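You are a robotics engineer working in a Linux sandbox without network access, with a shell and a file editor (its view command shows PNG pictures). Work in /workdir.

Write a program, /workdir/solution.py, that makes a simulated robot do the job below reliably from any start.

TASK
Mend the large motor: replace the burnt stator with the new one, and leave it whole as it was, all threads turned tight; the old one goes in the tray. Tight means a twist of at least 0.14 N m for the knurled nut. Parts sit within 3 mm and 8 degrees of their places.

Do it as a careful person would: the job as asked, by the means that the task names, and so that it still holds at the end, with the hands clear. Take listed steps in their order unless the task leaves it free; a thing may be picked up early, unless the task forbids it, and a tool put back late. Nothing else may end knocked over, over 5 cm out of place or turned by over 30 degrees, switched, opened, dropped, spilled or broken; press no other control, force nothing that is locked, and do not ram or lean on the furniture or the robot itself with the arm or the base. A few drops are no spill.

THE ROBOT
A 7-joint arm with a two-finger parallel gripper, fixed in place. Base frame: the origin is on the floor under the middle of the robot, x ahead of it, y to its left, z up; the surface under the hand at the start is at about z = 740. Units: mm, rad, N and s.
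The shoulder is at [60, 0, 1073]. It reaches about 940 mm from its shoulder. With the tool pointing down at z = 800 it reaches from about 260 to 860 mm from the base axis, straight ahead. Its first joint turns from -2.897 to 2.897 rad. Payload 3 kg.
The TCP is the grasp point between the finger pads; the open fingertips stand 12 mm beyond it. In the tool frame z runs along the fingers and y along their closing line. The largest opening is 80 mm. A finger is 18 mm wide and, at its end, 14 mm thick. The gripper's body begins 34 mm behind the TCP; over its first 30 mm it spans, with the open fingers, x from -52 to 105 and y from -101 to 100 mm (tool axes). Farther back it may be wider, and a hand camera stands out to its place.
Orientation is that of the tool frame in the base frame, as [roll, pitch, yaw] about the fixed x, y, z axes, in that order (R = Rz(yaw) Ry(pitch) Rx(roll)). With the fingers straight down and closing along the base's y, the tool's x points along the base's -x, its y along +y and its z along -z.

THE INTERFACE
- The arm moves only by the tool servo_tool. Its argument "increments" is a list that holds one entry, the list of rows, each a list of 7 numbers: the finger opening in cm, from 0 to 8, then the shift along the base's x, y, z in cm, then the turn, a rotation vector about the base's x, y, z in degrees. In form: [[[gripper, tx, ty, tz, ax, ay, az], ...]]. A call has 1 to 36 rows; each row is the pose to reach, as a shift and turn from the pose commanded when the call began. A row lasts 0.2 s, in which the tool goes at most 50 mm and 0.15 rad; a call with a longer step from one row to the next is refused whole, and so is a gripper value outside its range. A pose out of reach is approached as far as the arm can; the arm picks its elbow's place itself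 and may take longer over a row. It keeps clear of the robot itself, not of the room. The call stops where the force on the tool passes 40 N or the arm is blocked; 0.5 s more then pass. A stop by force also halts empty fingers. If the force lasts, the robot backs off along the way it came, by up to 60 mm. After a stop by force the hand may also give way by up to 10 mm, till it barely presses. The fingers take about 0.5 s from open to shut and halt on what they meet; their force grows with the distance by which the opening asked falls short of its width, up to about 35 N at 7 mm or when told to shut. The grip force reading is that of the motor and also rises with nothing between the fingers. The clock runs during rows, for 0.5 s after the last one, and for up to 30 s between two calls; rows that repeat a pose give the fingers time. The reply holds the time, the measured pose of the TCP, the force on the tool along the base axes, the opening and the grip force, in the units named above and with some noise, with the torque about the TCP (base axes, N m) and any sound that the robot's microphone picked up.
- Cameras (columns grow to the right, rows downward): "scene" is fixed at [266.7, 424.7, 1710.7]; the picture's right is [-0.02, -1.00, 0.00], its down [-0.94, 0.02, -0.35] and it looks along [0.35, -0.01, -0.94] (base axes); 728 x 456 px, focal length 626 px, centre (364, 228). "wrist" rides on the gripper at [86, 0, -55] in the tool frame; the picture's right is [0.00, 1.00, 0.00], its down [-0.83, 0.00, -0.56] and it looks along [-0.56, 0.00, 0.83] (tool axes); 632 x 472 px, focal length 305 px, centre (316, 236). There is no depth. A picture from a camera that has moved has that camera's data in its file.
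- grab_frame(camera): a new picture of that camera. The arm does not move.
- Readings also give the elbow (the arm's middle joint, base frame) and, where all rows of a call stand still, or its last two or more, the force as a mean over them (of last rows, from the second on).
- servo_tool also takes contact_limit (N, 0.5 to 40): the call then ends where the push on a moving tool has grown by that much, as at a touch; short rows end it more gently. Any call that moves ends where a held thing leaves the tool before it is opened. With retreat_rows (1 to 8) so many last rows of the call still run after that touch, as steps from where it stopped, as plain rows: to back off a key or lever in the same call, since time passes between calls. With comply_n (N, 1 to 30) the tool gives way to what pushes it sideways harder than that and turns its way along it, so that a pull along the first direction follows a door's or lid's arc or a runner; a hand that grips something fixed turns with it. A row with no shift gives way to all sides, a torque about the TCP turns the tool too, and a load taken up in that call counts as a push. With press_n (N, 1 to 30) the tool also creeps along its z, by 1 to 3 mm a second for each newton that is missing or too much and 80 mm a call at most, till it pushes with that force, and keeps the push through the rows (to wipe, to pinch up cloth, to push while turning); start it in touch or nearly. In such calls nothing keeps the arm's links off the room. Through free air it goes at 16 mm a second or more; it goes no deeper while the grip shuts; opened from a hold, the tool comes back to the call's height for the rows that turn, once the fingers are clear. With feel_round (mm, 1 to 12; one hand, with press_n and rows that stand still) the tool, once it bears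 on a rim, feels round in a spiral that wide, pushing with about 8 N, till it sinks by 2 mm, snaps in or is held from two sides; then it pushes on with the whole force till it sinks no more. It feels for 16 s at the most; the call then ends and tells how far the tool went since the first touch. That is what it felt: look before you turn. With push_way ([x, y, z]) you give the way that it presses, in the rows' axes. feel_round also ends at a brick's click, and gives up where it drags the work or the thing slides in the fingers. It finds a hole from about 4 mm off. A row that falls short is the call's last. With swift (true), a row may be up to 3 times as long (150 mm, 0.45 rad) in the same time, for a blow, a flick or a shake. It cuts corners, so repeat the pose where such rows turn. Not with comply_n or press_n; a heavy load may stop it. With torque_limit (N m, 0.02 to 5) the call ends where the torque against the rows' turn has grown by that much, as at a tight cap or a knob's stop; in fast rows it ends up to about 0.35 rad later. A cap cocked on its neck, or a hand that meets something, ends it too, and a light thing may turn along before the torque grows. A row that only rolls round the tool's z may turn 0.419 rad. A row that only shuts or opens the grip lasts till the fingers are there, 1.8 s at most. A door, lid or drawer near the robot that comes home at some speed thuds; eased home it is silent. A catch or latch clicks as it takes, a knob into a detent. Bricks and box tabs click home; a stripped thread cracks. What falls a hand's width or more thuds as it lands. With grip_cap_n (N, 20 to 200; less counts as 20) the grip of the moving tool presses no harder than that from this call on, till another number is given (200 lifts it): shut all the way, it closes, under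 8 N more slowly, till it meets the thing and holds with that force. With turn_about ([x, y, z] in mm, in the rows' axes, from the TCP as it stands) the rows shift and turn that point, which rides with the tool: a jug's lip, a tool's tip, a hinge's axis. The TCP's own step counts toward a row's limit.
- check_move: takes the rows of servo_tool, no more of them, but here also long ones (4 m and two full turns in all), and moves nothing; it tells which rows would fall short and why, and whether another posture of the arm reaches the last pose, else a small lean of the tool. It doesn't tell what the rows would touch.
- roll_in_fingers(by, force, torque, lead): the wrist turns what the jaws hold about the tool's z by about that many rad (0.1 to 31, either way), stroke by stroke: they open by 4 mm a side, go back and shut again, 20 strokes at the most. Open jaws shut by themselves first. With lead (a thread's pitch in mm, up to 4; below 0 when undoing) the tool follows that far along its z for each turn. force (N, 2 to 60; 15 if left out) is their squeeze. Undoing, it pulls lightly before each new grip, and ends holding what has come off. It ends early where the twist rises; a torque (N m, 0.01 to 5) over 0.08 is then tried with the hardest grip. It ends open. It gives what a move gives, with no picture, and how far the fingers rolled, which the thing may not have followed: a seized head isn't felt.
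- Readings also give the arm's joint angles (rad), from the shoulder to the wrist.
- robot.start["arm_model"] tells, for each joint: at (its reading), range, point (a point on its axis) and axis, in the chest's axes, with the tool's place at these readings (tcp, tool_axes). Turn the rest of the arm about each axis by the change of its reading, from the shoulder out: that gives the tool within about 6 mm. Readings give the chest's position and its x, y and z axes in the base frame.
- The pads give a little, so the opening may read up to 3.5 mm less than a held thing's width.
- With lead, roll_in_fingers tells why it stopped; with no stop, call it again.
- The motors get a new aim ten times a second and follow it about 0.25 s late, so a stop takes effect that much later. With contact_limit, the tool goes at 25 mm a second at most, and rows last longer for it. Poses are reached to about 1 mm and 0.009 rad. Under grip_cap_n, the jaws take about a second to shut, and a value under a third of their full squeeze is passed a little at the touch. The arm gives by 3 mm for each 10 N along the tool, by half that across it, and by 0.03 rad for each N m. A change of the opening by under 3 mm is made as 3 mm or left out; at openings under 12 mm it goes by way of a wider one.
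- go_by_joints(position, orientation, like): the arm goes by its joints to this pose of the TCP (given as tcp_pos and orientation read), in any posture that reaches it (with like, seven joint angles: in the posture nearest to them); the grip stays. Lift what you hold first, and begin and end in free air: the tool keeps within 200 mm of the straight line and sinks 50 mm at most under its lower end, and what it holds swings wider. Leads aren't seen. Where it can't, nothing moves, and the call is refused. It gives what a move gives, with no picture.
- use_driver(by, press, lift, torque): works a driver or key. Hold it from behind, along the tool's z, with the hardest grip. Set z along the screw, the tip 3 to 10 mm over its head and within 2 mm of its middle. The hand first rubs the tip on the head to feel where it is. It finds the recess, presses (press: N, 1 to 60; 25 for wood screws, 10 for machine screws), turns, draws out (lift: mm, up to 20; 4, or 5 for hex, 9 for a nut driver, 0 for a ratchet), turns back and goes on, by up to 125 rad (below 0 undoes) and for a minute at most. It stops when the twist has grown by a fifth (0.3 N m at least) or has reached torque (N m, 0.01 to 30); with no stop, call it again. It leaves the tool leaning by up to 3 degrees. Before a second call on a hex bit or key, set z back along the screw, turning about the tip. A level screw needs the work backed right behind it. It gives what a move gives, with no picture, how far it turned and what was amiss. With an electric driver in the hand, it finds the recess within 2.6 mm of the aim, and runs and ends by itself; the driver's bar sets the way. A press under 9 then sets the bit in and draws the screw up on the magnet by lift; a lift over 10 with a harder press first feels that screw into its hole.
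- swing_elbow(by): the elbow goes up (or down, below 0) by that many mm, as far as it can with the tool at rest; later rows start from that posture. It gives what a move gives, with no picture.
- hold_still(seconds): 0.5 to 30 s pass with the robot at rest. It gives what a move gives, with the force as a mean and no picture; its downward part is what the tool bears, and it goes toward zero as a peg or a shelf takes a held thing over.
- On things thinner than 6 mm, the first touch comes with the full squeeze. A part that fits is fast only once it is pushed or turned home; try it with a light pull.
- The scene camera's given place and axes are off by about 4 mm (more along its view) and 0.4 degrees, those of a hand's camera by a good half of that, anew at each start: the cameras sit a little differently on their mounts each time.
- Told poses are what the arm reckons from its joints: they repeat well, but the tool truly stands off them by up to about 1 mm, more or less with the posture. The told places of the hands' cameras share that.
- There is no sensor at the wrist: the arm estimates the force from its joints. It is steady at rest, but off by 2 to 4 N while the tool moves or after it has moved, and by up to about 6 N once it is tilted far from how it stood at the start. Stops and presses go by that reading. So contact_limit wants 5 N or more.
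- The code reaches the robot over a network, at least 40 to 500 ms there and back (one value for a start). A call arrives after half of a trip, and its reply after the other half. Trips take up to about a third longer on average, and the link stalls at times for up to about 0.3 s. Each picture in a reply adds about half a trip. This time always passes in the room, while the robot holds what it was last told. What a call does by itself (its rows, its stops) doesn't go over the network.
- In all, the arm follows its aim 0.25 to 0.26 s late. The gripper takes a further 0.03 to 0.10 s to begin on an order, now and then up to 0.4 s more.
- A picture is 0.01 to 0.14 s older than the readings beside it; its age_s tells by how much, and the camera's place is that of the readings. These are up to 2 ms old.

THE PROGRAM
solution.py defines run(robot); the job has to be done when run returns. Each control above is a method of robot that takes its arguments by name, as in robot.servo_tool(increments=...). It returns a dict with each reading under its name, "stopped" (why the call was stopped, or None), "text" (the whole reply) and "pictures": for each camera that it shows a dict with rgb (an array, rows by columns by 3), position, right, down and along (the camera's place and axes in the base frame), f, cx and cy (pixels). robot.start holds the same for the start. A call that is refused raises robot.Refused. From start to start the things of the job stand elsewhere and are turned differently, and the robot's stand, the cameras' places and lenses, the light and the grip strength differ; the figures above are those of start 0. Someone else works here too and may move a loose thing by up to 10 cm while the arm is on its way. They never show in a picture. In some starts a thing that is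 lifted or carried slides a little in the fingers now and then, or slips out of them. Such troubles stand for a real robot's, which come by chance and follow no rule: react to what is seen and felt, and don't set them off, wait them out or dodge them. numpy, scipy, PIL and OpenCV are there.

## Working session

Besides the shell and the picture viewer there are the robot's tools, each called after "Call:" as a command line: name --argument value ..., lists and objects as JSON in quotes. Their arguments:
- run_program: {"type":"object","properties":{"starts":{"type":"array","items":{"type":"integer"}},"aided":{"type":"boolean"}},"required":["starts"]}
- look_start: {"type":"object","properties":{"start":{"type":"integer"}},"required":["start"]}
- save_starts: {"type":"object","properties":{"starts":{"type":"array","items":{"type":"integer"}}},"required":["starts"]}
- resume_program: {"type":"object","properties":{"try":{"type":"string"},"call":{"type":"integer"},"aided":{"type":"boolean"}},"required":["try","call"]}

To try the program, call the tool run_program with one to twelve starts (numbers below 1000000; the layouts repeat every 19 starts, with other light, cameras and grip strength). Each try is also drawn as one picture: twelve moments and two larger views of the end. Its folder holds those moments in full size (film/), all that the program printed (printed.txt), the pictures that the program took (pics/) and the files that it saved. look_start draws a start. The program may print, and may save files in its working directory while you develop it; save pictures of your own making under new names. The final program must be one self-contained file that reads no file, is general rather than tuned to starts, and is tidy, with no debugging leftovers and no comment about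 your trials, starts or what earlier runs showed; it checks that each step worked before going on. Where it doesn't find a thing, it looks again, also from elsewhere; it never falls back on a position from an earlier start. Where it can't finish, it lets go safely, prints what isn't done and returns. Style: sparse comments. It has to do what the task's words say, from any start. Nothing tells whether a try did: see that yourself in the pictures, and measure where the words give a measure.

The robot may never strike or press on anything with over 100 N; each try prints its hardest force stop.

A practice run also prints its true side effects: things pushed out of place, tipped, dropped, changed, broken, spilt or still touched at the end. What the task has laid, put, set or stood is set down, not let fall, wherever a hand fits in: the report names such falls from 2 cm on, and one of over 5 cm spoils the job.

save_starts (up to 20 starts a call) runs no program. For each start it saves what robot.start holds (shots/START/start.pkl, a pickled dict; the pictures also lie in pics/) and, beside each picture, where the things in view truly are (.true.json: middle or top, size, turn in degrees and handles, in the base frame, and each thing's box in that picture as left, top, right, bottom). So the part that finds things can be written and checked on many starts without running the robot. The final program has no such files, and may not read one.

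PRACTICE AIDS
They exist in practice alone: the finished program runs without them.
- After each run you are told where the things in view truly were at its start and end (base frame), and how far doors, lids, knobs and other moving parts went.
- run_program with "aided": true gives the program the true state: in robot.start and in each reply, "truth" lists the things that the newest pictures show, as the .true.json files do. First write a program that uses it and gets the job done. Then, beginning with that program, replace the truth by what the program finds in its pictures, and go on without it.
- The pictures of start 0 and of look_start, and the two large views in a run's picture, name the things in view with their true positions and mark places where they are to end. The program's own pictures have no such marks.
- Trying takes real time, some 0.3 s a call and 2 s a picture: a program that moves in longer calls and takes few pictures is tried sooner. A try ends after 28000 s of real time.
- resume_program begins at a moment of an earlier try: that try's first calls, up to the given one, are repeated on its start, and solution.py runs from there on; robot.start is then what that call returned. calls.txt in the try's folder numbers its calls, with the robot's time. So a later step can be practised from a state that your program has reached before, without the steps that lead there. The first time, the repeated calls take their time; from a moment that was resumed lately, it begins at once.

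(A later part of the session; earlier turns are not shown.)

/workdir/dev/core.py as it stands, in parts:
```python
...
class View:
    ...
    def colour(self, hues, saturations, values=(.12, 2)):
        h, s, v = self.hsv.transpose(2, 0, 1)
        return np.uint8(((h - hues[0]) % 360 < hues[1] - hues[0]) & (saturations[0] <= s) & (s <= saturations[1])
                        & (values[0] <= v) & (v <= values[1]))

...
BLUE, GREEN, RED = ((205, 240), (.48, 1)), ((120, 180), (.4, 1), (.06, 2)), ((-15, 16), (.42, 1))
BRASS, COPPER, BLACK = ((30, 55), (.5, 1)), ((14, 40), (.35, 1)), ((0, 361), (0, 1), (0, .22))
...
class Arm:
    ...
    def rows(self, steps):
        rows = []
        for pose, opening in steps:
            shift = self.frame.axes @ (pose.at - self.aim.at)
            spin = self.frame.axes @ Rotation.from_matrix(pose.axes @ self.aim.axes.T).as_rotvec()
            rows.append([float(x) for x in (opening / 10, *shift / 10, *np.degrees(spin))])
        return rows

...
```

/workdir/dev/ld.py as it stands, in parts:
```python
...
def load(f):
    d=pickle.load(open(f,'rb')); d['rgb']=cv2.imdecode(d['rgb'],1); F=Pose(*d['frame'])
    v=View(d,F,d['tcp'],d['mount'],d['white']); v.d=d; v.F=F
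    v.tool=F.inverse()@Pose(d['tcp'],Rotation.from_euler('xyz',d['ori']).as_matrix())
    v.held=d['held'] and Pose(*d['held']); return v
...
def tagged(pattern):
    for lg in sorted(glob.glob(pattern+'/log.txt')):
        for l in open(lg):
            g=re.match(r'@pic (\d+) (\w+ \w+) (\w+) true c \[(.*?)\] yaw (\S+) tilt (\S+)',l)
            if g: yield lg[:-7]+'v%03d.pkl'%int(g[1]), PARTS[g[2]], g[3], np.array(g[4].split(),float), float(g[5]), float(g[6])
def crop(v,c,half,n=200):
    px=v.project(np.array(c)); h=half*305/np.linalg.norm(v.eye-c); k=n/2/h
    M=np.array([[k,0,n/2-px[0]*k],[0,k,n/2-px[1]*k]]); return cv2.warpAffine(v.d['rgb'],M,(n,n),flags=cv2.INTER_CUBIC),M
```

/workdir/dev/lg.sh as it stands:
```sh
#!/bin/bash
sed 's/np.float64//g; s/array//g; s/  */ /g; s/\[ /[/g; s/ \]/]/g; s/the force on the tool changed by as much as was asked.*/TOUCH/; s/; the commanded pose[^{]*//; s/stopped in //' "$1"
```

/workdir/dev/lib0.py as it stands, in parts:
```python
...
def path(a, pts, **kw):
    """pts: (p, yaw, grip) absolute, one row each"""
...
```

Call:
resume_program --try "018_start6" --call 118 --aided true

```text
start 6: the program ran to its end; ended at 486 s after 138 calls; force stops 0; side effects: none; picture: runs/023_start6/film.png
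truly, at the start (base frame, mm): new stator middle [475.0, 534.0, 752.0], turned 132.0 degrees; motor bell middle [590.0, 431.0, 783.0], turned -45.0 degrees; ball bearing middle [590.0, 431.0, 804.0], turned -45.0 degrees; knurled nut middle [590.0, 431.0, 817.0], turned -45.0 degrees; burnt stator middle [585.0, 425.0, 771.0], turned -45.0 degrees; scrap top [689.0, 331.0, 744.0], turned -50.0 degrees
truly, at the end (base frame, mm): new stator middle [292.0, 458.0, 762.0], turned 29.0 degrees; spacer sleeve middle [536.0, 324.0, 746.0], turned -45.0 degrees; motor bell middle [446.0, 417.0, 757.0], turned -45.0 degrees; ball bearing middle [456.0, 342.0, 744.0], turned -45.0 degrees; knurled nut middle [506.0, 374.0, 747.0], turned -104.0 degrees; burnt stator middle [683.0, 332.0, 756.0], turned -95.0 degrees; scrap top [689.0, 331.0, 744.0], turned -50.0 degrees; tray middle [689.0, 331.0, 752.0], turned -50.0 degrees; yellow plug middle [385.0, 557.0, 745.0], turned -45.0 degrees; yellow plug middle [356.0, 585.0, 745.0], turned -45.0 degrees; charging lead middle [457.0, 630.0, 743.0]; yellow plug middle [328.0, 614.0, 745.0], turned -45.0 degrees; charging lead middle [429.0, 658.0, 743.0]; charging lead middle [401.0, 687.0, 743.0]; yellow plug middle [530.0, 703.0, 745.0], turned -45.0 degrees
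```

```bash
cd /workdir; dev/lg.sh runs/023_start6/log.txt | grep '^@\|!!\|passed its' | awk '!/@pic/ || (++n%5==0) || /side/' | cut -c1-140; python3 - <<'E'
import sys; sys.path.insert(0,'/workdir/dev')
from ld import *
T=list(tagged('runs/023_*')); rows=[]
for k in range(len(T)//15):
    for idx in ((0,2,3,4,5),(10,11,12,13,14)):
        rows.append(np.hstack([crop(load(T[15*k+i][0]),T[15*k+i][3],42)[0][::-1,::-1] for i in idx]))
cv2.imwrite('/tmp/a.png',np.vstack(rows)[...,::-1])
E
```

```text
@held (([0. , 0. , 3.5]), 'hd 0.0 tilt 0.0')
@q new stator pad [-231.6 -169.76 758.34] w 40.3 true c [-226.8 -171. 768.] yaw 74 tilt 90
@q new stator pad [-231.73 -169.25 751.17] w 39.1 true c [-237.4 -168.8 757.] yaw 89 tilt 171
@open true c [-236. -170.3 753.] yaw 91 tilt 180
@pic 12 new stator inverted true c [-236. -170.3 753.] yaw 91 tilt 180
@grip 39.1 true c [-236. -171.7 753.] yaw 91 tilt 180
@q new stator pad [-229.91 -172.13 761.82] w 39.1 true c [-229.6 -173.8 769.] yaw 77 tilt 100
@q new stator pad [-225.58 -172.62 755.41] w 39.1 true c [-222.6 -178.1 753.] yaw 31 tilt 10
@open true c [-221.2 -178.1 752.] yaw 31 tilt 10
@pic 17 new stator upright true c [-221.2 -178.1 752.] yaw 31 tilt 10
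@grip 40.1 true c [-222.6 -182.3 752.] yaw 30 tilt 10
@q new stator pad [-229.64 -176.03 757.84] w 39.1 true c [-228.2 -180.9 765.] yaw 79 tilt 93
@open true c [-229.7 -190.8 763.] yaw 74 tilt 90
@pic 18 new stator side true c [-229.7 -190.8 762.] yaw 74 tilt 90
@pic 19 new stator side true c [-229.7 -190.8 762.] yaw 74 tilt 90
@pic 20 new stator side true c [-229.7 -190.8 762.] yaw 74 tilt 90
@pic 21 new stator side true c [-229.7 -190.8 762.] yaw 74 tilt 90
@pic 22 new stator side true c [-229.7 -190.8 762.] yaw 74 tilt 90
!! locate the burnt stator was not found
!! pick the burnt stator was not found
!! the burnt stator was not found
```

```bash
cd /workdir; python3 - <<'E'
import sys; sys.path.insert(0,'/workdir/dev')
from ld import *
T=list(tagged('runs/023_*')); rows=[]
for idx in ((0,2,3,4,5),(10,11,12,13,14)):
    rows.append(np.hstack([crop(load(T[i][0]),T[i][3],42)[0][::-1,::-1] for i in idx]))
v=load('runs/023_start6/v023.pkl'); c=(136,-4,756); im,M=crop(v,c,75); r=[im]
for m in (v.colour(*BLACK),v.colour((0,361),(0,1),(0,.13)),v.colour((0,361),(0,.5),(0,.25)),v.colour(*RED)): r.append(cv2.warpAffine(m*255,M,(200,200))[...,None].repeat(3,2))
rows.append(np.hstack([x[::-1,::-1] for x in r]))
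cv2.imwrite('/tmp/a.png',np.vstack(rows)[...,::-1])
E
```

```text
(no output)
```

View /tmp/a.png

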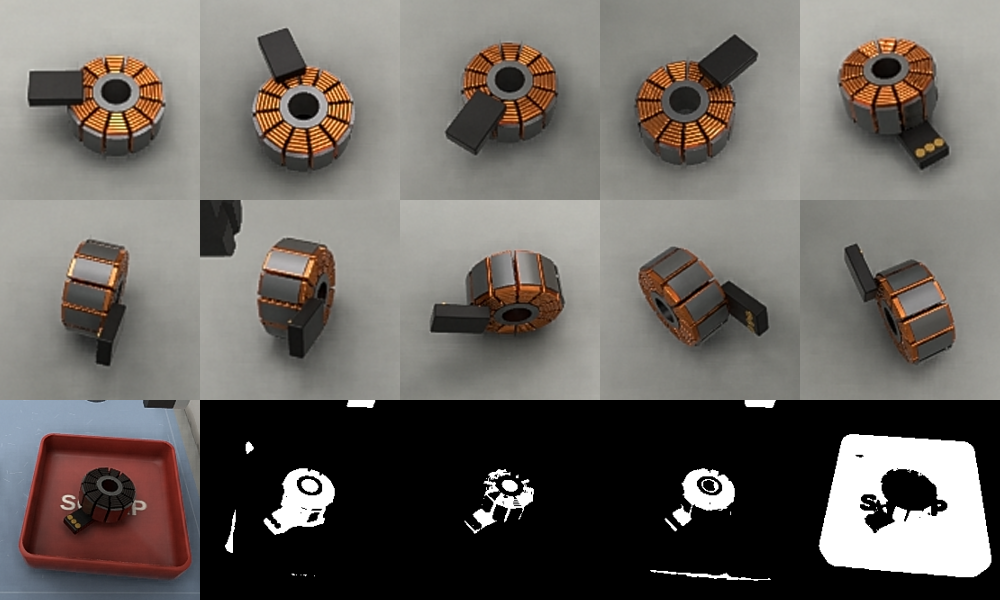

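```bash
cd /workdir; cat dev/core_a.py
```

```text
"""Mend the large motor: take it apart, swap the stator and put it together again.

Units are mm, rad and N. Once the motor is found, all poses are in the bench frame: its origin is on the floor
under the shaft, and the stator's tab points along -y.
"""
from contextlib import suppress
from dataclasses import dataclass

import cv2
import numpy as np
from scipy.optimize import least_squares
from scipy.spatial.transform import Rotation

TABLE, SCREW_TOP, POST_TOP, SHAFT_TOP = 740., 750.7, 764., 820.
TRAY_FLOOR, TRAY_RIM, TRAY_INSIDE = 744., 765., 50.
PITCH = 1.25
UP = np.array([0., 0., 1.])


class Mishap(Exception):
    """A step went wrong and may be tried again."""


class GiveUp(Exception):
    """The job can't be finished."""


# ---------------------------------------------------------------- geometry

def turn(vector):
    return Rotation.from_rotvec(vector).as_matrix()


def about_z(angle):
    return turn(UP * angle)


def unit(v):
    return v / np.linalg.norm(v, axis=-1, keepdims=True)


def wrap(angle):
    return (angle + np.pi) % (2 * np.pi) - np.pi


class Pose:
    def __init__(self, at=(0, 0, 0), axes=np.eye(3)):
        self.at, self.axes = np.array(at, float), axes

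    def __matmul__(self, other):
        return Pose(self.place(other.at), self.axes @ other.axes)

    def place(self, points):
        return self.at + np.asarray(points, float) @ self.axes.T

    def inverse(self):
        return Pose(-self.at @ self.axes, self.axes.T)

    def lifted(self, by):
        return Pose(self.at + by * UP, self.axes)

    def at_height(self, z):
        return self.lifted(z - self.at[2])

    def upright(self):
        return Pose(self.at, about_z(self.heading()))

    def nudged(self, by):
        return Pose(self.at + by[:3], turn(by[3:]) @ self.axes)

    def heading(self):
        return np.arctan2(self.axes[1, 0], self.axes[0, 0])

    def tilt(self):
        return np.arccos(min(abs(self.axes[2, 2]), 1))


def hand(x, y, z, yaw=0.):
    """Fingers down; at yaw 0 they close along x and the camera is on the -y side."""
    return Pose((x, y, z), about_z(yaw + np.pi / 2) @ np.diag([-1., 1., -1.]))


def yaw_of(tool):
    return wrap(tool.heading() + np.pi / 2)


# ---------------------------------------------------------------- pictures

class View:
    """A picture whose camera hangs on `anchor` by `mount`: a turn and a shift in the camera's axes."""

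    def __init__(self, picture, frame, anchor, mount, white):
        rgb = np.clip(np.asarray(picture['rgb'], np.float32) * (150 / white).astype(np.float32), 0, 300)
        self.soft = cv2.GaussianBlur(np.sqrt(rgb * 255), (0, 0), .6)
        self.hsv = cv2.cvtColor(cv2.GaussianBlur(rgb / 255, (0, 0), .7), cv2.COLOR_RGB2HSV)
        self.size = np.array(rgb.shape[1::-1])
        self.f, self.mid = picture['f'], np.array([picture['cx'], picture['cy']]) - .5
        self.anchor, self.told = frame.inverse().place(anchor), camera_axes(picture) @ frame.axes
        self.hang(mount)

    def hang(self, mount):
        self.axes = turn(mount[:3]) @ self.told
        self.eye = self.anchor + mount[3:] @ self.told

    def project(self, points):
        d = (points - self.eye) @ self.axes.T
        return self.mid + self.f * d[..., :2] / np.maximum(d[..., 2:], 1.)

    def onto(self, pixel, z):
        ray = (np.asarray(pixel, float) - self.mid) / self.f @ self.axes[:2] + self.axes[2]
        return self.eye + ray * (z - self.eye[2]) / min(ray[2], -.05)

    def colour(self, hues, saturations, values=(.12, 2)):
        h, s, v = self.hsv.transpose(2, 0, 1)
        return np.uint8(((h - hues[0]) % 360 < hues[1] - hues[0]) & (saturations[0] <= s) & (s <= saturations[1])
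                        & (values[0] <= v) & (v <= values[1]))

    def clutter(self):
        return ((self.hsv[..., 1] > .42) | (self.hsv[..., 2] < .3)).astype(np.uint8)

    def read(self, mask, points, outside=0):
        pixels = self.project(points).astype(np.float32)
        return cv2.remap(mask, pixels.reshape(-1, pixels.shape[-2], 2), None, cv2.INTER_NEAREST,
                         borderValue=outside).reshape(pixels.shape[:-1])

    def blobs(self, mask, z, least, most):
        """Middles of the patches that cover so many square mm at height z."""
        _, _, stats, middles = cv2.connectedComponentsWithStats(cv2.morphologyEx(mask, cv2.MORPH_CLOSE, np.ones((5, 5))))
        found = []
        for count, middle in zip(stats[1:, cv2.CC_STAT_AREA], middles[1:]):
            if count >= 12:
                point, right, down = (self.onto(middle + d, z) for d in ((0, 0), (1, 0), (0, 1)))
                if least < count * abs(np.cross(right - point, down - point)[2]) < most:
                    found.append(point)
        return found


def camera_axes(picture):
    return np.array([picture[k] for k in ('right', 'down', 'along')], float)


def white_of(picture):
    return np.maximum(np.median(np.reshape(picture['rgb'], (-1, 3)), 0), 20)


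BLUE, GREEN, RED = ((205, 240), (.48, 1)), ((120, 180), (.4, 1), (.06, 2)), ((-15, 16), (.42, 1))
BRASS, COPPER, BLACK = ((30, 55), (.5, 1)), ((14, 40), (.35, 1)), ((0, 361), (0, 1), (0, .22))
MAT = (190, 235), (.1, .42), (.3, 2)

# Rows of an edge model: point, tangent, outward normal, and the change of colour going outwards.
ANY, LIGHTER, REDDER = np.zeros(3), np.ones(3) / 3 ** .5, np.array([.82, -.41, -.41])


def arc(middle, radius, first, last, change, count):
    a = np.linspace(first, last, count)
    out = np.stack([np.cos(a), np.sin(a), 0 * a], 1)
    return np.hstack([middle + radius * out, out[:, [1, 0, 2]] * [-1, 1, 1], out, np.tile(change, (count, 1))])


def ring(middle, radius, change, count=24):
    return arc(np.array(middle, float), radius, 0, 2 * np.pi * (1 - 1 / count), change, count)


def line(a, b, out, change, count):
    a, b = np.array(a, float), np.array(b, float)
    return np.hstack([np.linspace(a, b, count), np.tile(np.r_[unit(b - a), out, change], (count, 1))])


def silhouette(eye, radius, top, bottom):
    near, half = np.arctan2(eye[1], eye[0]), np.arccos(radius / max(np.hypot(*eye[:2]), radius))
    far_z, near_z = (top, bottom) if eye[2] > top else (bottom, top) if eye[2] < bottom else (top, top)
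    edges = [arc(far_z * UP, radius, near + half, near - half + 2 * np.pi, ANY, 24),
             arc(near_z * UP, radius, near - half, near + half, ANY, 16)]
    for a in (near - half, near + half):
        out = np.array([np.cos(a), np.sin(a), 0])
        edges.append(line(radius * out + bottom * UP, radius * out + top * UP, out, ANY, 5))
    return np.vstack(edges)


def placed(edges, pose):
    return np.hstack([pose.place(edges[:, :3]), edges[:, 3:6] @ pose.axes.T, edges[:, 6:9] @ pose.axes.T, edges[:, 9:]])


def edge_profiles(view, edges, offsets):
    """How strongly the colour changes as expected, at these pixel offsets across each edge."""
    at = view.project(edges[:, :3])
    along = unit(view.project(edges[:, :3] + .1 * edges[:, 3:6]) - at + 1e-9)
    across = along[:, ::-1] * [1, -1]
    across *= np.sign(np.sum(across * (view.project(edges[:, :3] + .1 * edges[:, 6:9]) - at), 1))[:, None]
    grid = at[:, None] + offsets[None, :, None] * across[:, None]
    step = sum(side / 2 * cv2.remap(view.soft, np.float32(grid + (.75 * side * across + k * along)[:, None]), None,
                                    cv2.INTER_LINEAR, borderMode=cv2.BORDER_REPLICATE)
               for side in (-1, 1) for k in (-.7, .7))
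    change = edges[:, None, 9:]
    strength = np.where(change.any(2), np.sum(step * change, 2), np.linalg.norm(step, axis=2))
    return at, across, np.maximum(strength, 0) * np.all((at > 2) & (at < view.size - 3), 1)[:, None]


def edge_score(view, edges, slack=1.):
    strength = edge_profiles(view, edges, np.linspace(-slack, slack, 5))[2].max(1)
    return np.mean(np.minimum(strength / 30, 1))


def match_edges(view, edges, reach):
    offsets = np.arange(-reach, reach + .01, .25)
    at, across, strength = edge_profiles(view, edges, offsets)
    best = np.argmax(strength * np.exp(-.5 * (offsets / reach) ** 2), 1)
    weight = np.clip((strength[np.arange(len(best)), best] - 5) / 15, 0, 1) * (best > 0) * (best < len(offsets) - 1)
    return at + offsets[best, None] * across, across, weight


def fit(views, shape, guess, spread, reaches=(5, 3, 2, 1.5)):
    """Adjust parameters till the edges of shape(parameters, view) lie on those in the pictures.
    Returns the parameters and the share of edge points that agree."""
    x = guess = np.array(guess, float)
    spread = np.array(spread, float)
    for reach in reaches:
        found = [match_edges(view, shape(x, view), reach) for view in views]
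        seen = np.concatenate([weight for _, _, weight in found])

        def misses(p):
            gaps = []
            for view, (spots, across, _) in zip(views, found):
                points = shape(p, view)[:, :3]
                gaps.append(np.sum((view.project(points) - spots) * across, 1))
            return np.concatenate(gaps)

        for _ in range(2):
            miss = misses(x)
            weight = np.sqrt(seen / (1 + (miss / (.35 * reach)) ** 2))
            slopes = np.stack([(misses(x + d) - miss) * weight * 1e3 for d in np.diag(spread) * 1e-3], 1)
            x = x - spread * np.linalg.lstsq(np.vstack([slopes, np.eye(len(x))]),
                                             np.r_[miss * weight, (x - guess) / spread], rcond=None)[0]
    return x, np.mean((np.abs(misses(x)) < .8) & (seen > .2))


# ---------------------------------------------------------------- parts

@dataclass(eq=False)
class Part:
    """A part's frame is in the middle of its top face. `grip` is the TCP's height in it, `seat` its z in the motor."""
    name: str
    radius: float
    height: float
    grip: float
    seat: float
    colour: tuple
    band: float
    face: np.ndarray
    side: tuple = None

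    def edges(self, pose, view):
        edges = self.face
        if self.side:
            edges = np.vstack([edges, silhouette(pose.inverse().place(view.eye), *self.side)])
        return placed(edges, pose)

    def fit(self, view, pose, spread, reaches=(5, 3, 2, 1.5)):
        x, agreement = fit([view], lambda p, v: self.edges(pose.nudged(p), v), np.zeros(6), spread, reaches)
        return pose.nudged(x), agreement

    def shows(self, view, pose):
        """Share of a ring on the top face that has the part's colour."""
        return view.read(view.colour(*self.colour), pose.place(ring((0, 0, 0), self.band, ANY)[:, :3])).mean()


def stator_edges():
    edges = [ring((0, 0, 0), 5.9, LIGHTER), ring((0, 0, 0), 9.65, REDDER)]
    for angle in np.radians(range(0, 360, 30)):
        edges.append(placed(line((19.2, -2, -1.75), (19.2, 2, -1.75), (1, 0, 0), -REDDER, 3), Pose(axes=about_z(angle))))
        for s in (-1, 1):
            slot = line((10.5, .76 * s, -.75), (17, .76 * s, -.75), (0, s, 0), LIGHTER, 3)
            edges.append(placed(slot, Pose(axes=about_z(angle + np.pi / 12))))
    return np.vstack(edges)


TAB = np.vstack([ring((31, y, -20), 1.87, -LIGHTER, 10) for y in (-4.5, 0, 4.5)]
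                + [line((27, 6.8 * s, -20), (33, 6.8 * s, -20), (0, s, 0), LIGHTER, 4) for s in (-1, 1)]
                + [line((35, -5, -20), (35, 5, -20), (1, 0, 0), LIGHTER, 5)])
SCREWS = np.vstack([ring((x, y, SCREW_TOP), 3.15, -LIGHTER, 12) for x in (-37, 37) for y in (-34, 34)])
HOLE = ring((0, 0, 0), 4.1, LIGHTER)

NUT = Part('knurled nut', 14, 15, -2, 824.5, BLUE, 9, HOLE, (13.95, -1.2, -11))
BEARING = Part('ball bearing', 11, 9, 4, 809, RED, 7.6,
               np.vstack([ring((0, 0, 0), 6.25, REDDER), ring((0, 0, 0), 9, -REDDER)]), (10.85, 0, -9.2))
BELL = Part('motor bell', 25, 34, -8, 800, GREEN, 22.5,
            np.vstack([HOLE, ring((0, 0, 0), 20.75, LIGHTER, 36)]), (24.7, -1.1, -34.2))
SLEEVE = Part('spacer sleeve', 8.3, 12, 1, 796, BRASS, 6.3, HOLE, (8.2, 0, -12.1))
NEW = Part('new stator', 20.5, 26, 3.5, 784, COPPER, 14, np.vstack([stator_edges(), TAB]))
BURNT = Part('burnt stator', 20.5, 26, 3.5, 784, BLACK, 14,
             np.vstack([ring((0, 0, 0), 5.9, LIGHTER), ring((0, 0, 0), 9.65, -LIGHTER), TAB]))
STATORS = (NEW, BURNT)
STATOR_REST, STATOR_LEAN = TABLE + 23.4, np.radians(10)


def lying_stator(x, y, heading, z=STATOR_REST):
    """A loose stator rests on its tab and leans away from it."""
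    return Pose((x, y, z), about_z(heading) @ turn([0, -STATOR_LEAN, 0]))


def seated(part):
    return Pose(part.seat * UP, about_z(-np.pi / 2))
```

```bash
cd /workdir; sed -n 1,420p dev/core_b.py
```

```text
# ---------------------------------------------------------------- arm

SHOULDER, STRETCH, WRIST_OUT, WRIST_BACK = (60, 0, 1073), 719, 88, 207


class Arm:
    def __init__(self, robot):
        self.robot, self.reading, self.frame, self.opening = robot, robot.start, Pose(), 80.
        self.aim = self.tool

    @property
    def tool(self):
        axes = Rotation.from_euler('xyz', self.reading['orientation']).as_matrix()
        return self.frame.inverse() @ Pose(self.reading['tcp_pos'], axes)

    def reframe(self, pose):
        self.frame, self.aim = self.frame @ pose, pose.inverse() @ self.aim

    def rows(self, steps):
        rows = []
        for pose, opening in steps:
            shift = self.frame.axes @ (pose.at - self.aim.at)
            spin = self.frame.axes @ Rotation.from_matrix(pose.axes @ self.aim.axes.T).as_rotvec()
            rows.append([float(x) for x in (opening / 10, *shift / 10, *np.degrees(spin))])
        return rows

    def send(self, steps, **limits):
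        """Run (pose, opening) steps; tells whether they were cut short."""
        for first in range(0, len(steps), 36):
            batch = steps[first:first + 36]
            self.reading = self.robot.servo_tool(increments=[self.rows(batch)], **limits)
            self.aim, self.opening = batch[-1]
            if self.reading['stopped'] or 'out of reach' in self.reading['text'] or 'press_n' in limits:
                self.aim = self.tool
                return True
        return False

    def go(self, pose, opening=None, step=40.):
        opening = self.opening if opening is None else opening
        for _ in range(2):
            if self.send([(p, opening) for p in between(self.aim, pose, step) + [pose]]):
                raise Mishap(f"the arm stopped on its way ({self.reading['stopped'] or 'out of reach'})")
            if np.abs(self.tool.at - pose.at).max() < 1.2:
                return
            self.aim = self.tool

    def probe(self, pose, step=3., force=6):
        """Move slowly till something is touched; tells whether it was."""
        return self.send([(p, self.opening) for p in between(self.aim, pose, step) + [pose]], contact_limit=force)

    def feel_down(self, width):
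        self.send([(self.aim, self.opening)] * 3, press_n=8, feel_round=width)

    def grip(self, opening):
        self.send([(self.aim, opening)] * 3)

    def holds(self, part):
        return self.opening == 0 and -4 < self.reading['grip_width'] - 2 * part.radius < 2

    def tuck_elbow(self):
        """Take a posture that keeps the elbow a little to the left, away from the wall."""
        at, like = self.reading['tcp_pos'], list(self.reading['joint angles'])
        like[0], like[2], like[4] = np.arctan2(at[1] - SHOULDER[1], at[0] - SHOULDER[0]) + .3, -.3, 0.
        self.reading = self.robot.go_by_joints(position=at, orientation=self.reading['orientation'], like=like)
        self.aim = self.tool

    def overreach(self, tool):
        """How much nearer the shoulder this pose should be for the arm not to be stretched out."""
        x, y, z = (self.frame @ tool).inverse().place(SHOULDER)
        return max(np.hypot(np.hypot(x, y) - WRIST_OUT, z + WRIST_BACK) - STRETCH + 8, 0)

    def drawn_in(self, tool):
        inward = unit((self.frame.inverse().place(SHOULDER) - tool.at) * [1, 1, 0])
        return Pose(tool.at + 1.1 * self.overreach(tool) * inward, tool.axes)


def between(a, b, step, swing=.13):
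    """Evenly spaced poses from a to b; the hand never turns through its back side."""
    yaw = yaw_of(b) - yaw_of(a)
    lean = Rotation.from_matrix(about_z(-yaw) @ b.axes @ a.axes.T).as_rotvec()
    count = int(max(np.linalg.norm(b.at - a.at) / step, np.hypot(yaw, np.linalg.norm(lean)) / swing)) + 1
    return [Pose(a.at + t * (b.at - a.at), about_z(t * yaw) @ turn(t * lean) @ a.axes)
            for t in np.arange(1, count + 1) / count]


# ---------------------------------------------------------------- finding things

def floor_grid(z=TABLE):
    x, y = np.meshgrid(np.arange(-340., 340, 2), np.arange(-340., 280, 2))
    return np.stack([x, y, np.full_like(x, z)], -1)


def find_motor_top(view):
    """The blue nut that has a green bell under it and the mat around it."""
    green, mat = view.colour(*GREEN), view.colour(*MAT)
    best, found = .7, None
    for x, y, _ in view.blobs(view.colour(*BLUE), NUT.seat - 3, 250, 1800):
        bell = view.read(green, np.stack([ring((x, y, z), 22, ANY)[:, :3] for z in (780, 790, 800)])).mean()
        around = view.read(mat, np.stack([ring((x, y, TABLE), r, ANY)[:, :3] for r in (65, 75, 90)])).mean()
        if bell > .3 and bell + around > best:
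            best, found = bell + around, np.array([x, y, 0])
    return found


def find_posts(view, motor):
    """Heading of the yellow posts that flank the stator's tab."""
    points = np.stack([ring((0, 0, POST_TOP), r, ANY, 180)[:, :3] for r in range(26, 42)])
    hits = points[view.read(view.colour(*BRASS), motor + points) > 0]
    return np.arctan2(*hits.mean(0)[1::-1]) if len(hits) > 30 else None


def find_tray(view):
    red = cv2.morphologyEx(view.colour(*RED), cv2.MORPH_OPEN, np.ones((3, 3)))
    mask = view.read(red, floor_grid(TRAY_RIM)) & view.read(red, floor_grid(TABLE + 2))
    contours, _ = cv2.findContours(mask, cv2.RETR_EXTERNAL, cv2.CHAIN_APPROX_SIMPLE)
    for contour in sorted(contours, key=cv2.contourArea, reverse=True)[:3]:
        middle, size, angle = cv2.minAreaRect(contour * 2)
        if 95 < min(size) and max(size) < 125:
            return Pose((*(floor_grid()[0, 0, :2] + middle), TRAY_FLOOR), about_z(np.radians(angle)))
    return None


def candidates(view, part):
    area = np.pi * part.radius ** 2
    if part is BURNT:
        return view.blobs(view.colour(*BLACK), STATOR_REST - 8, .5 * area, 3 * area)
    if part is NEW:
        return view.blobs(view.colour(*COPPER), STATOR_REST, .35 * area, 1.6 * area)
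    if part is BEARING:
        return view.blobs(view.colour(*RED), TABLE + part.height, .15 * area, .9 * area)
    return view.blobs(view.colour(*part.colour), TABLE + part.height / 2, .6 * area, 4 * area)


def fit_loose(view, part, point, floor):
    """Pose of a part that stands on the bench near this point, or None."""
    if part in STATORS:
        top = floor + STATOR_REST - TABLE
        hub = lambda p, _: placed(part.face[:48], Pose((*p, top)))
        (x, y), _ = fit([view], hub, point[:2], (4, 4), (7, 4, 2))
        guess = max((lying_stator(x, y, a, top) for a in np.radians(range(0, 360, 3))),
                    key=lambda p: edge_score(view, placed(TAB, p), 1.5) + edge_score(view, part.edges(p, view)))
        pose, agreement = part.fit(view, guess, (2, 2, .3, .015, .015, .1), (3, 2, 1.5))
        if edge_score(view, placed(TAB, pose)) < .4:
            return None
    else:
        guess = Pose((*point[:2], floor + part.height), about_z(-np.pi / 2))
        pose, agreement = part.fit(view, guess, (4, 4, .01, 1e-4, 1e-4, 1e-4), (8, 5, 3, 2, 1.5))
    return pose if agreement > .6 and part.shows(view, pose) > .4 else None


def fit_on_shaft(view, part):
    """Pose of a part that sits on the shaft at any height, or None."""
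    poses = [seated(part).at_height(z) for z in np.arange(part.seat - 3, SHAFT_TOP + part.height + 1, .5)]
    guess = max(poses, key=lambda p: edge_score(view, part.edges(p, view)) * (.3 + part.shows(view, p)))
    pose, agreement = part.fit(view, guess, (.1, .1, 1, 1e-4, 1e-4, .03), (2, 1.5))
    return pose if agreement > .4 and part.shows(view, pose) > .4 else None


def find_slide(view, part, tool, held):
    """How a held part has moved from where it was gripped."""
    slides = [tool @ Pose((x, 0, z), turn([0, a, 0])) @ held
              for x in (-3, 0, 3) for z in (0, 2, 4, 6, 8, 10) for a in (-.3, -.15, 0, .15, .3)]
    guess = max(slides, key=lambda p: edge_score(view, part.edges(p, view), 2))
    (still, agreement), (slid, rival) = (part.fit(view, p, (1, 1, 2, .03, .03, .03)) for p in (tool @ held, guess))
    return (tool @ held).inverse() @ (slid if rival > agreement + .1 else still)


def on_shaft(pose, within=3):
    return pose is not None and np.hypot(*pose.at[:2]) < within


# ---------------------------------------------------------------- the job

TRAVEL = 850.
OVERVIEW = hand(-20, -130, 1000)
OUTLOOKS = (OVERVIEW, hand(-110, -40, 980), hand(70, -40, 980), hand(-60, -230, 980))
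STROKE, LEAD = 2 * np.pi / 3, PITCH / 3
# The gripper's body as boxes in the tool frame: least x, most x, half width in y, distance behind the TCP.
BODY = np.array([(-20, 20, 101, 34), (-32, 32, 75, 44), (-52, 105, 34, 42)])
LEAFLET_SLOPE = .3
FINGERS_DOWN = np.diag([1., -1., -1.])
HOVER, PAD = Pose((0, 0, -36)), Pose((0, 0, 8))
# How far the hand can lean close to the table, with its camera up and down.
LEANS = np.radians([48, -32])


def leaning(pad, lean=0.):
    """The hand's pose when it leans about its closing line through `pad`."""
    return pad @ Pose(axes=turn([0, lean, 0])) @ PAD.inverse()


def grip_pose(pose, hold, roughly):
    return (pose.upright().lifted(-3.5) if roughly else pose) @ hold


def carry_height(part):
    """Clear of the shaft, even if the part has slid down to the fingertips."""
    return max(TRAVEL, SHAFT_TOP + 16 + part.height)


class Job:
    def __init__(self, robot):
        self.robot, self.arm = robot, Arm(robot)
        wrist = robot.start['pictures']['wrist']
        self.white = white_of(wrist)
        self.mount = np.r_[0, 0, 0, camera_axes(wrist) @ (np.array(wrist['position']) - robot.start['tcp_pos'])]
        self.place = {part: seated(part) for part in (NUT, BEARING, BELL, SLEEVE, BURNT)}
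        self.carried = self.held = self.tray = self.clutter = self.mat_corner = self.view = None
        self.askew, self.bad_yaws = False, []

    def look(self, balance=False):
        picture = self.robot.grab_frame(camera='wrist')['pictures']['wrist']
        if balance:
            self.white = white_of(picture)
        self.view = View(picture, self.arm.frame, self.arm.reading['tcp_pos'], self.mount, self.white)
        return self.view

    def look_from_above(self):
        picture = self.robot.grab_frame(camera='scene')['pictures']['scene']
        return View(picture, self.arm.frame, picture['position'], np.zeros(6), white_of(picture))

    def travel(self, pose, opening=None, height=TRAVEL):
        """Up, across and down."""
        arm = self.arm
        if np.hypot(*(pose.at - arm.aim.at)[:2]) > 12 or abs(yaw_of(pose) - yaw_of(arm.aim)) > .2:
            if arm.aim.at[2] < height - 2:
                arm.go(arm.aim.at_height(height))
            if pose.at[2] < height - 2:
                arm.go(pose.at_height(height), opening)
        arm.go(pose, opening)

    # ---- getting to know the bench

    def find_motor(self):
        arm = self.arm
        arm.reframe(arm.frame.inverse())
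        start = arm.aim
        for back, yaw in ((0, 0), (120, 0), (120, .9), (160, -.9), (200, 1.5)):
            if back:
                arm.go(Pose(start.at - back * unit(start.at * [1, 1, 0]) + 40 * UP, about_z(yaw) @ start.axes))
            motor = find_motor_top(self.look_from_above())
            if motor is None:
                motor = find_motor_top(self.look())
            if motor is not None:
                break
        else:
            raise GiveUp('the motor was not found')
        arm.reframe(Pose(motor, about_z(np.arctan2(motor[1], motor[0]) - np.pi / 2)))
        arm.go(Pose(OVERVIEW.at, arm.aim.axes))
        arm.go(OVERVIEW)
        arm.tuck_elbow()
        for pose in (OVERVIEW, hand(0, -40, 950), hand(-30, -40, 950, -.8), hand(0, -40, 950, .8)):
            arm.go(pose)
            view = self.look(balance=pose is OVERVIEW)
            motor = find_motor_top(view)
            posts = None if motor is None else find_posts(view, motor)
            if posts is not None:
                arm.reframe(Pose(motor, about_z(posts + np.pi / 2)))
                return
        raise GiveUp('the motor was not recognised from close by')

    def calibrate(self):
        """Views of the nut and the plate's screws from several sides give the motor's pose and the camera's mount."""
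        views, marks = [], []
        for z, yaw in ((910, 0), (850, 1.1), (850, -1.1), (865, 0)):
            self.arm.go(hand(0, 0, z, yaw))
            view = self.look()
            near = [p for p in view.blobs(view.colour(*BLUE), NUT.seat - 5, 400, 1800) if np.hypot(*p[:2]) < 20]
            if not near:
                raise Mishap('the nut is not in view')
            pose, _ = NUT.fit(view, Pose((*near[0][:2], NUT.seat)), (4, 4, 4, 1e-4, 1e-4, 1e-4), (8, 5, 3, 2))
            views.append(view)
            marks.append(view.project(pose.at))
        spread = np.array([.005, .005, .005, 3, 3, 5])

        def misses(p):
            for view in views:
                view.hang(self.mount + p[:6])
            return np.r_[np.ravel([v.project(np.r_[p[6:], NUT.seat]) - m for v, m in zip(views, marks)]) / .3, p[:6] / spread]

        def shape(p, view):
            view.hang(self.mount + p[:6])
            motor = Pose((*p[6:8], 0), about_z(p[8]))
            return np.vstack([NUT.edges(motor.lifted(NUT.seat), view), placed(SCREWS, motor)])

        rough = least_squares(misses, np.zeros(8), x_scale=np.r_[spread, 1, 1]).x
        heading = max(np.radians(np.arange(-15, 15, .5)),
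                      key=lambda a: sum(edge_score(v, shape(np.r_[rough, a], v), 2) for v in views))
        x, agreement = fit(views, shape, np.r_[rough, heading], np.r_[2 * spread, 5, 5, .05], (5, 4, 2.5, 1.5, 1.5))
        if agreement < .6:
            raise Mishap('the views of the motor do not agree')
        self.mount = self.mount + x[:6]
        self.arm.reframe(Pose((*x[6:8], 0), about_z(x[8])))

    def survey(self):
        self.travel(OVERVIEW)
        view, grid = self.look(), floor_grid()
        self.clutter = view.read(view.clutter(), grid, outside=1)
        mat = cv2.morphologyEx(view.read(view.colour(*MAT), grid), cv2.MORPH_OPEN, np.ones((9, 9)))
        _, labels, stats, _ = cv2.connectedComponentsWithStats(mat)
        if len(stats) < 2:
            raise Mishap('the mat is not in view')
        self.mat_corner = np.percentile(grid[labels == 1 + np.argmax(stats[1:, cv2.CC_STAT_AREA])][:, :2], 99.5, axis=0)
        self.tray = find_tray(view)
        for point in self.in_reach(candidates(view, NEW))[:1]:
            self.place[NEW] = Pose(point)

    def in_reach(self, points, near=(0, 0)):
        points = [p for p in points if np.all(p[:2] < self.mat_corner + 15) and np.hypot(*p[:2]) < 380]
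        return sorted(points, key=lambda p: np.hypot(*(p[:2] - near[:2])))

    def outlook(self, point, z):
        x, y = np.minimum(point[:2] - [0, 25], self.mat_corner - [100, 60])
        return self.arm.drawn_in(hand(x, y, z))

    def find_near(self, part, point, reach):
        view = self.look()
        for guess in self.in_reach(candidates(view, part), point)[:4]:
            floor = TRAY_FLOOR if self.in_tray(guess) else TABLE
            pose = fit_loose(view, part, guess, floor) if np.hypot(*(guess - point)[:2]) < reach else None
            if pose is not None:
                return pose
        return None

    def in_tray(self, point):
        return self.tray is not None and np.abs(self.tray.inverse().place(point)[:2]).max() < TRAY_INSIDE

    def check_shaft(self, part):
        self.travel(hand(0, 0, TRAVEL))
        return fit_on_shaft(self.look(), part)

    def locate(self, part):
        """Look for a part where it was last, then all over the bench."""
        last = self.place.get(part)
        pose = self.check_shaft(part) if on_shaft(last, 25) else None
        if pose is None and last is not None:
            pose = self.inspect(part, last.at)
        for outlook in OUTLOOKS:
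            if pose is None:
                self.travel(self.arm.drawn_in(outlook))
                for point in self.in_reach(candidates(self.look(), part))[:3]:
                    pose = pose or self.inspect(part, point)
        pose = pose or self.check_shaft(part)
        if pose is None:
            raise Mishap(f'the {part.name} was not found')
        self.place[part] = pose
        return pose

    def inspect(self, part, point):
        self.travel(self.outlook(point, 875 if part in STATORS else TRAVEL))
        return self.find_near(part, point, 130)

    # ---- planning

    def crowding(self, tool):
        """How far the gripper's body would come beyond the mat's far edges, where wall and leaflet stand,
        or too near the motor."""
        corners = [(x, y, -back) for *xs, half, back in BODY for x in xs for y in (-half, half)]
        x, y, z = tool.place(corners).T
        beyond = np.maximum([x.max() - 5, (y - LEAFLET_SLOPE * (z - TABLE)).max()] - self.mat_corner, 0).sum()
        wide = any(on_shaft(self.place.get(part)) for part in (BELL, *STATORS))
        least, most, half, back = BODY.T
        near = 0
        for z, radius in ((SHAFT_TOP, 4), (BELL.seat, BELL.radius if wide else 4)):
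            x, y, depth = tool.inverse().place((0, 0, z))
            gaps = [np.maximum(least - x, x - most) - radius, abs(y) - half - radius, depth + back]
            near = max(near, 10 - np.max(gaps, 0).min())
        return beyond + 10 * near

    def in_the_way(self, part, pose, tool):
        """Share of the room for the fingertips that other things take up."""
        r = part.radius
        points = tool.place([[(x, side * y, 12) for x in (-10, -5, 0, 5, 10) for y in np.linspace(r + 4, r + 24, 6)]
                             for side in (-1, 1)])
        if self.in_tray(pose.at):
            return np.mean([not self.in_tray(point) for point in points.reshape(-1, 3)])
        own = np.zeros(self.view.size[::-1], np.uint8)
        hull = np.vstack([ring((0, 0, z), r + 2, ANY)[:, :3] for z in (0, -part.height)])
        cv2.fillConvexPoly(own, cv2.convexHull(np.int32(self.view.project(pose.place(hull)))), 1)
        if part in STATORS:
            tab = [(x, y, z) for x in (15, 37) for y in (-9, 9) for z in (-19, -26)]
            cv2.fillConvexPoly(own, cv2.convexHull(np.int32(self.view.project(pose.place(tab)))), 1)
        return self.view.read(self.view.clutter() & (1 - own), points).mean()

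    def plan_grip(self, part, pose):
        """The hand's pose in the part's frame, and whether to ignore the part's lean to get at it."""
        options = []
        for roughly in (False, True):
            for angle in np.radians(range(-120, 121, 30 if part in STATORS else 15)):
                hold = Pose(part.grip * UP, about_z(angle) @ FINGERS_DOWN)
                tool = grip_pose(pose, hold, roughly)
                yaw = yaw_of(tool)
                cost = (4 * abs(yaw) + 4 * abs(angle) + 100 * max(abs(yaw) - 2.1, 0) + 30 * roughly
                        + sum(40 * (abs(yaw - bad) < .4) for bad in self.bad_yaws))
                if not on_shaft(pose):
                    cost += (self.crowding(tool) + 150 * self.in_the_way(part, pose, tool)
                             + 10 * self.arm.overreach(tool @ HOVER))
                options.append((cost, hold, roughly))
        return min(options, key=lambda option: option[0])[1:]

    def free_spot(self, part):
        """The nearest clear place in front of the motor."""
        grid = floor_grid()
        taken = self.clutter.copy()
        for other, pose in self.place.items():
            if other is not part:
                taken[np.linalg.norm(grid[..., :2] - pose.at[:2], axis=2) < other.radius] = 1
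        room = 2 * cv2.distanceTransform(1 - taken, cv2.DIST_L2, 5)
        x, y = grid[..., 0], grid[..., 1]
        cost = np.hypot(x + 20, y + 100) + 20 * np.maximum(part.radius + 36 - room, 0)
        cost[(y > -100) | (x > self.mat_corner[0] - 115)] = np.inf
        return grid[np.unravel_index(np.argmin(cost), cost.shape)]

    # ---- handling

    def pick(self, part):
        arm, opening = self.arm, 2 * part.radius + 16
        pose = self.locate(part)
```

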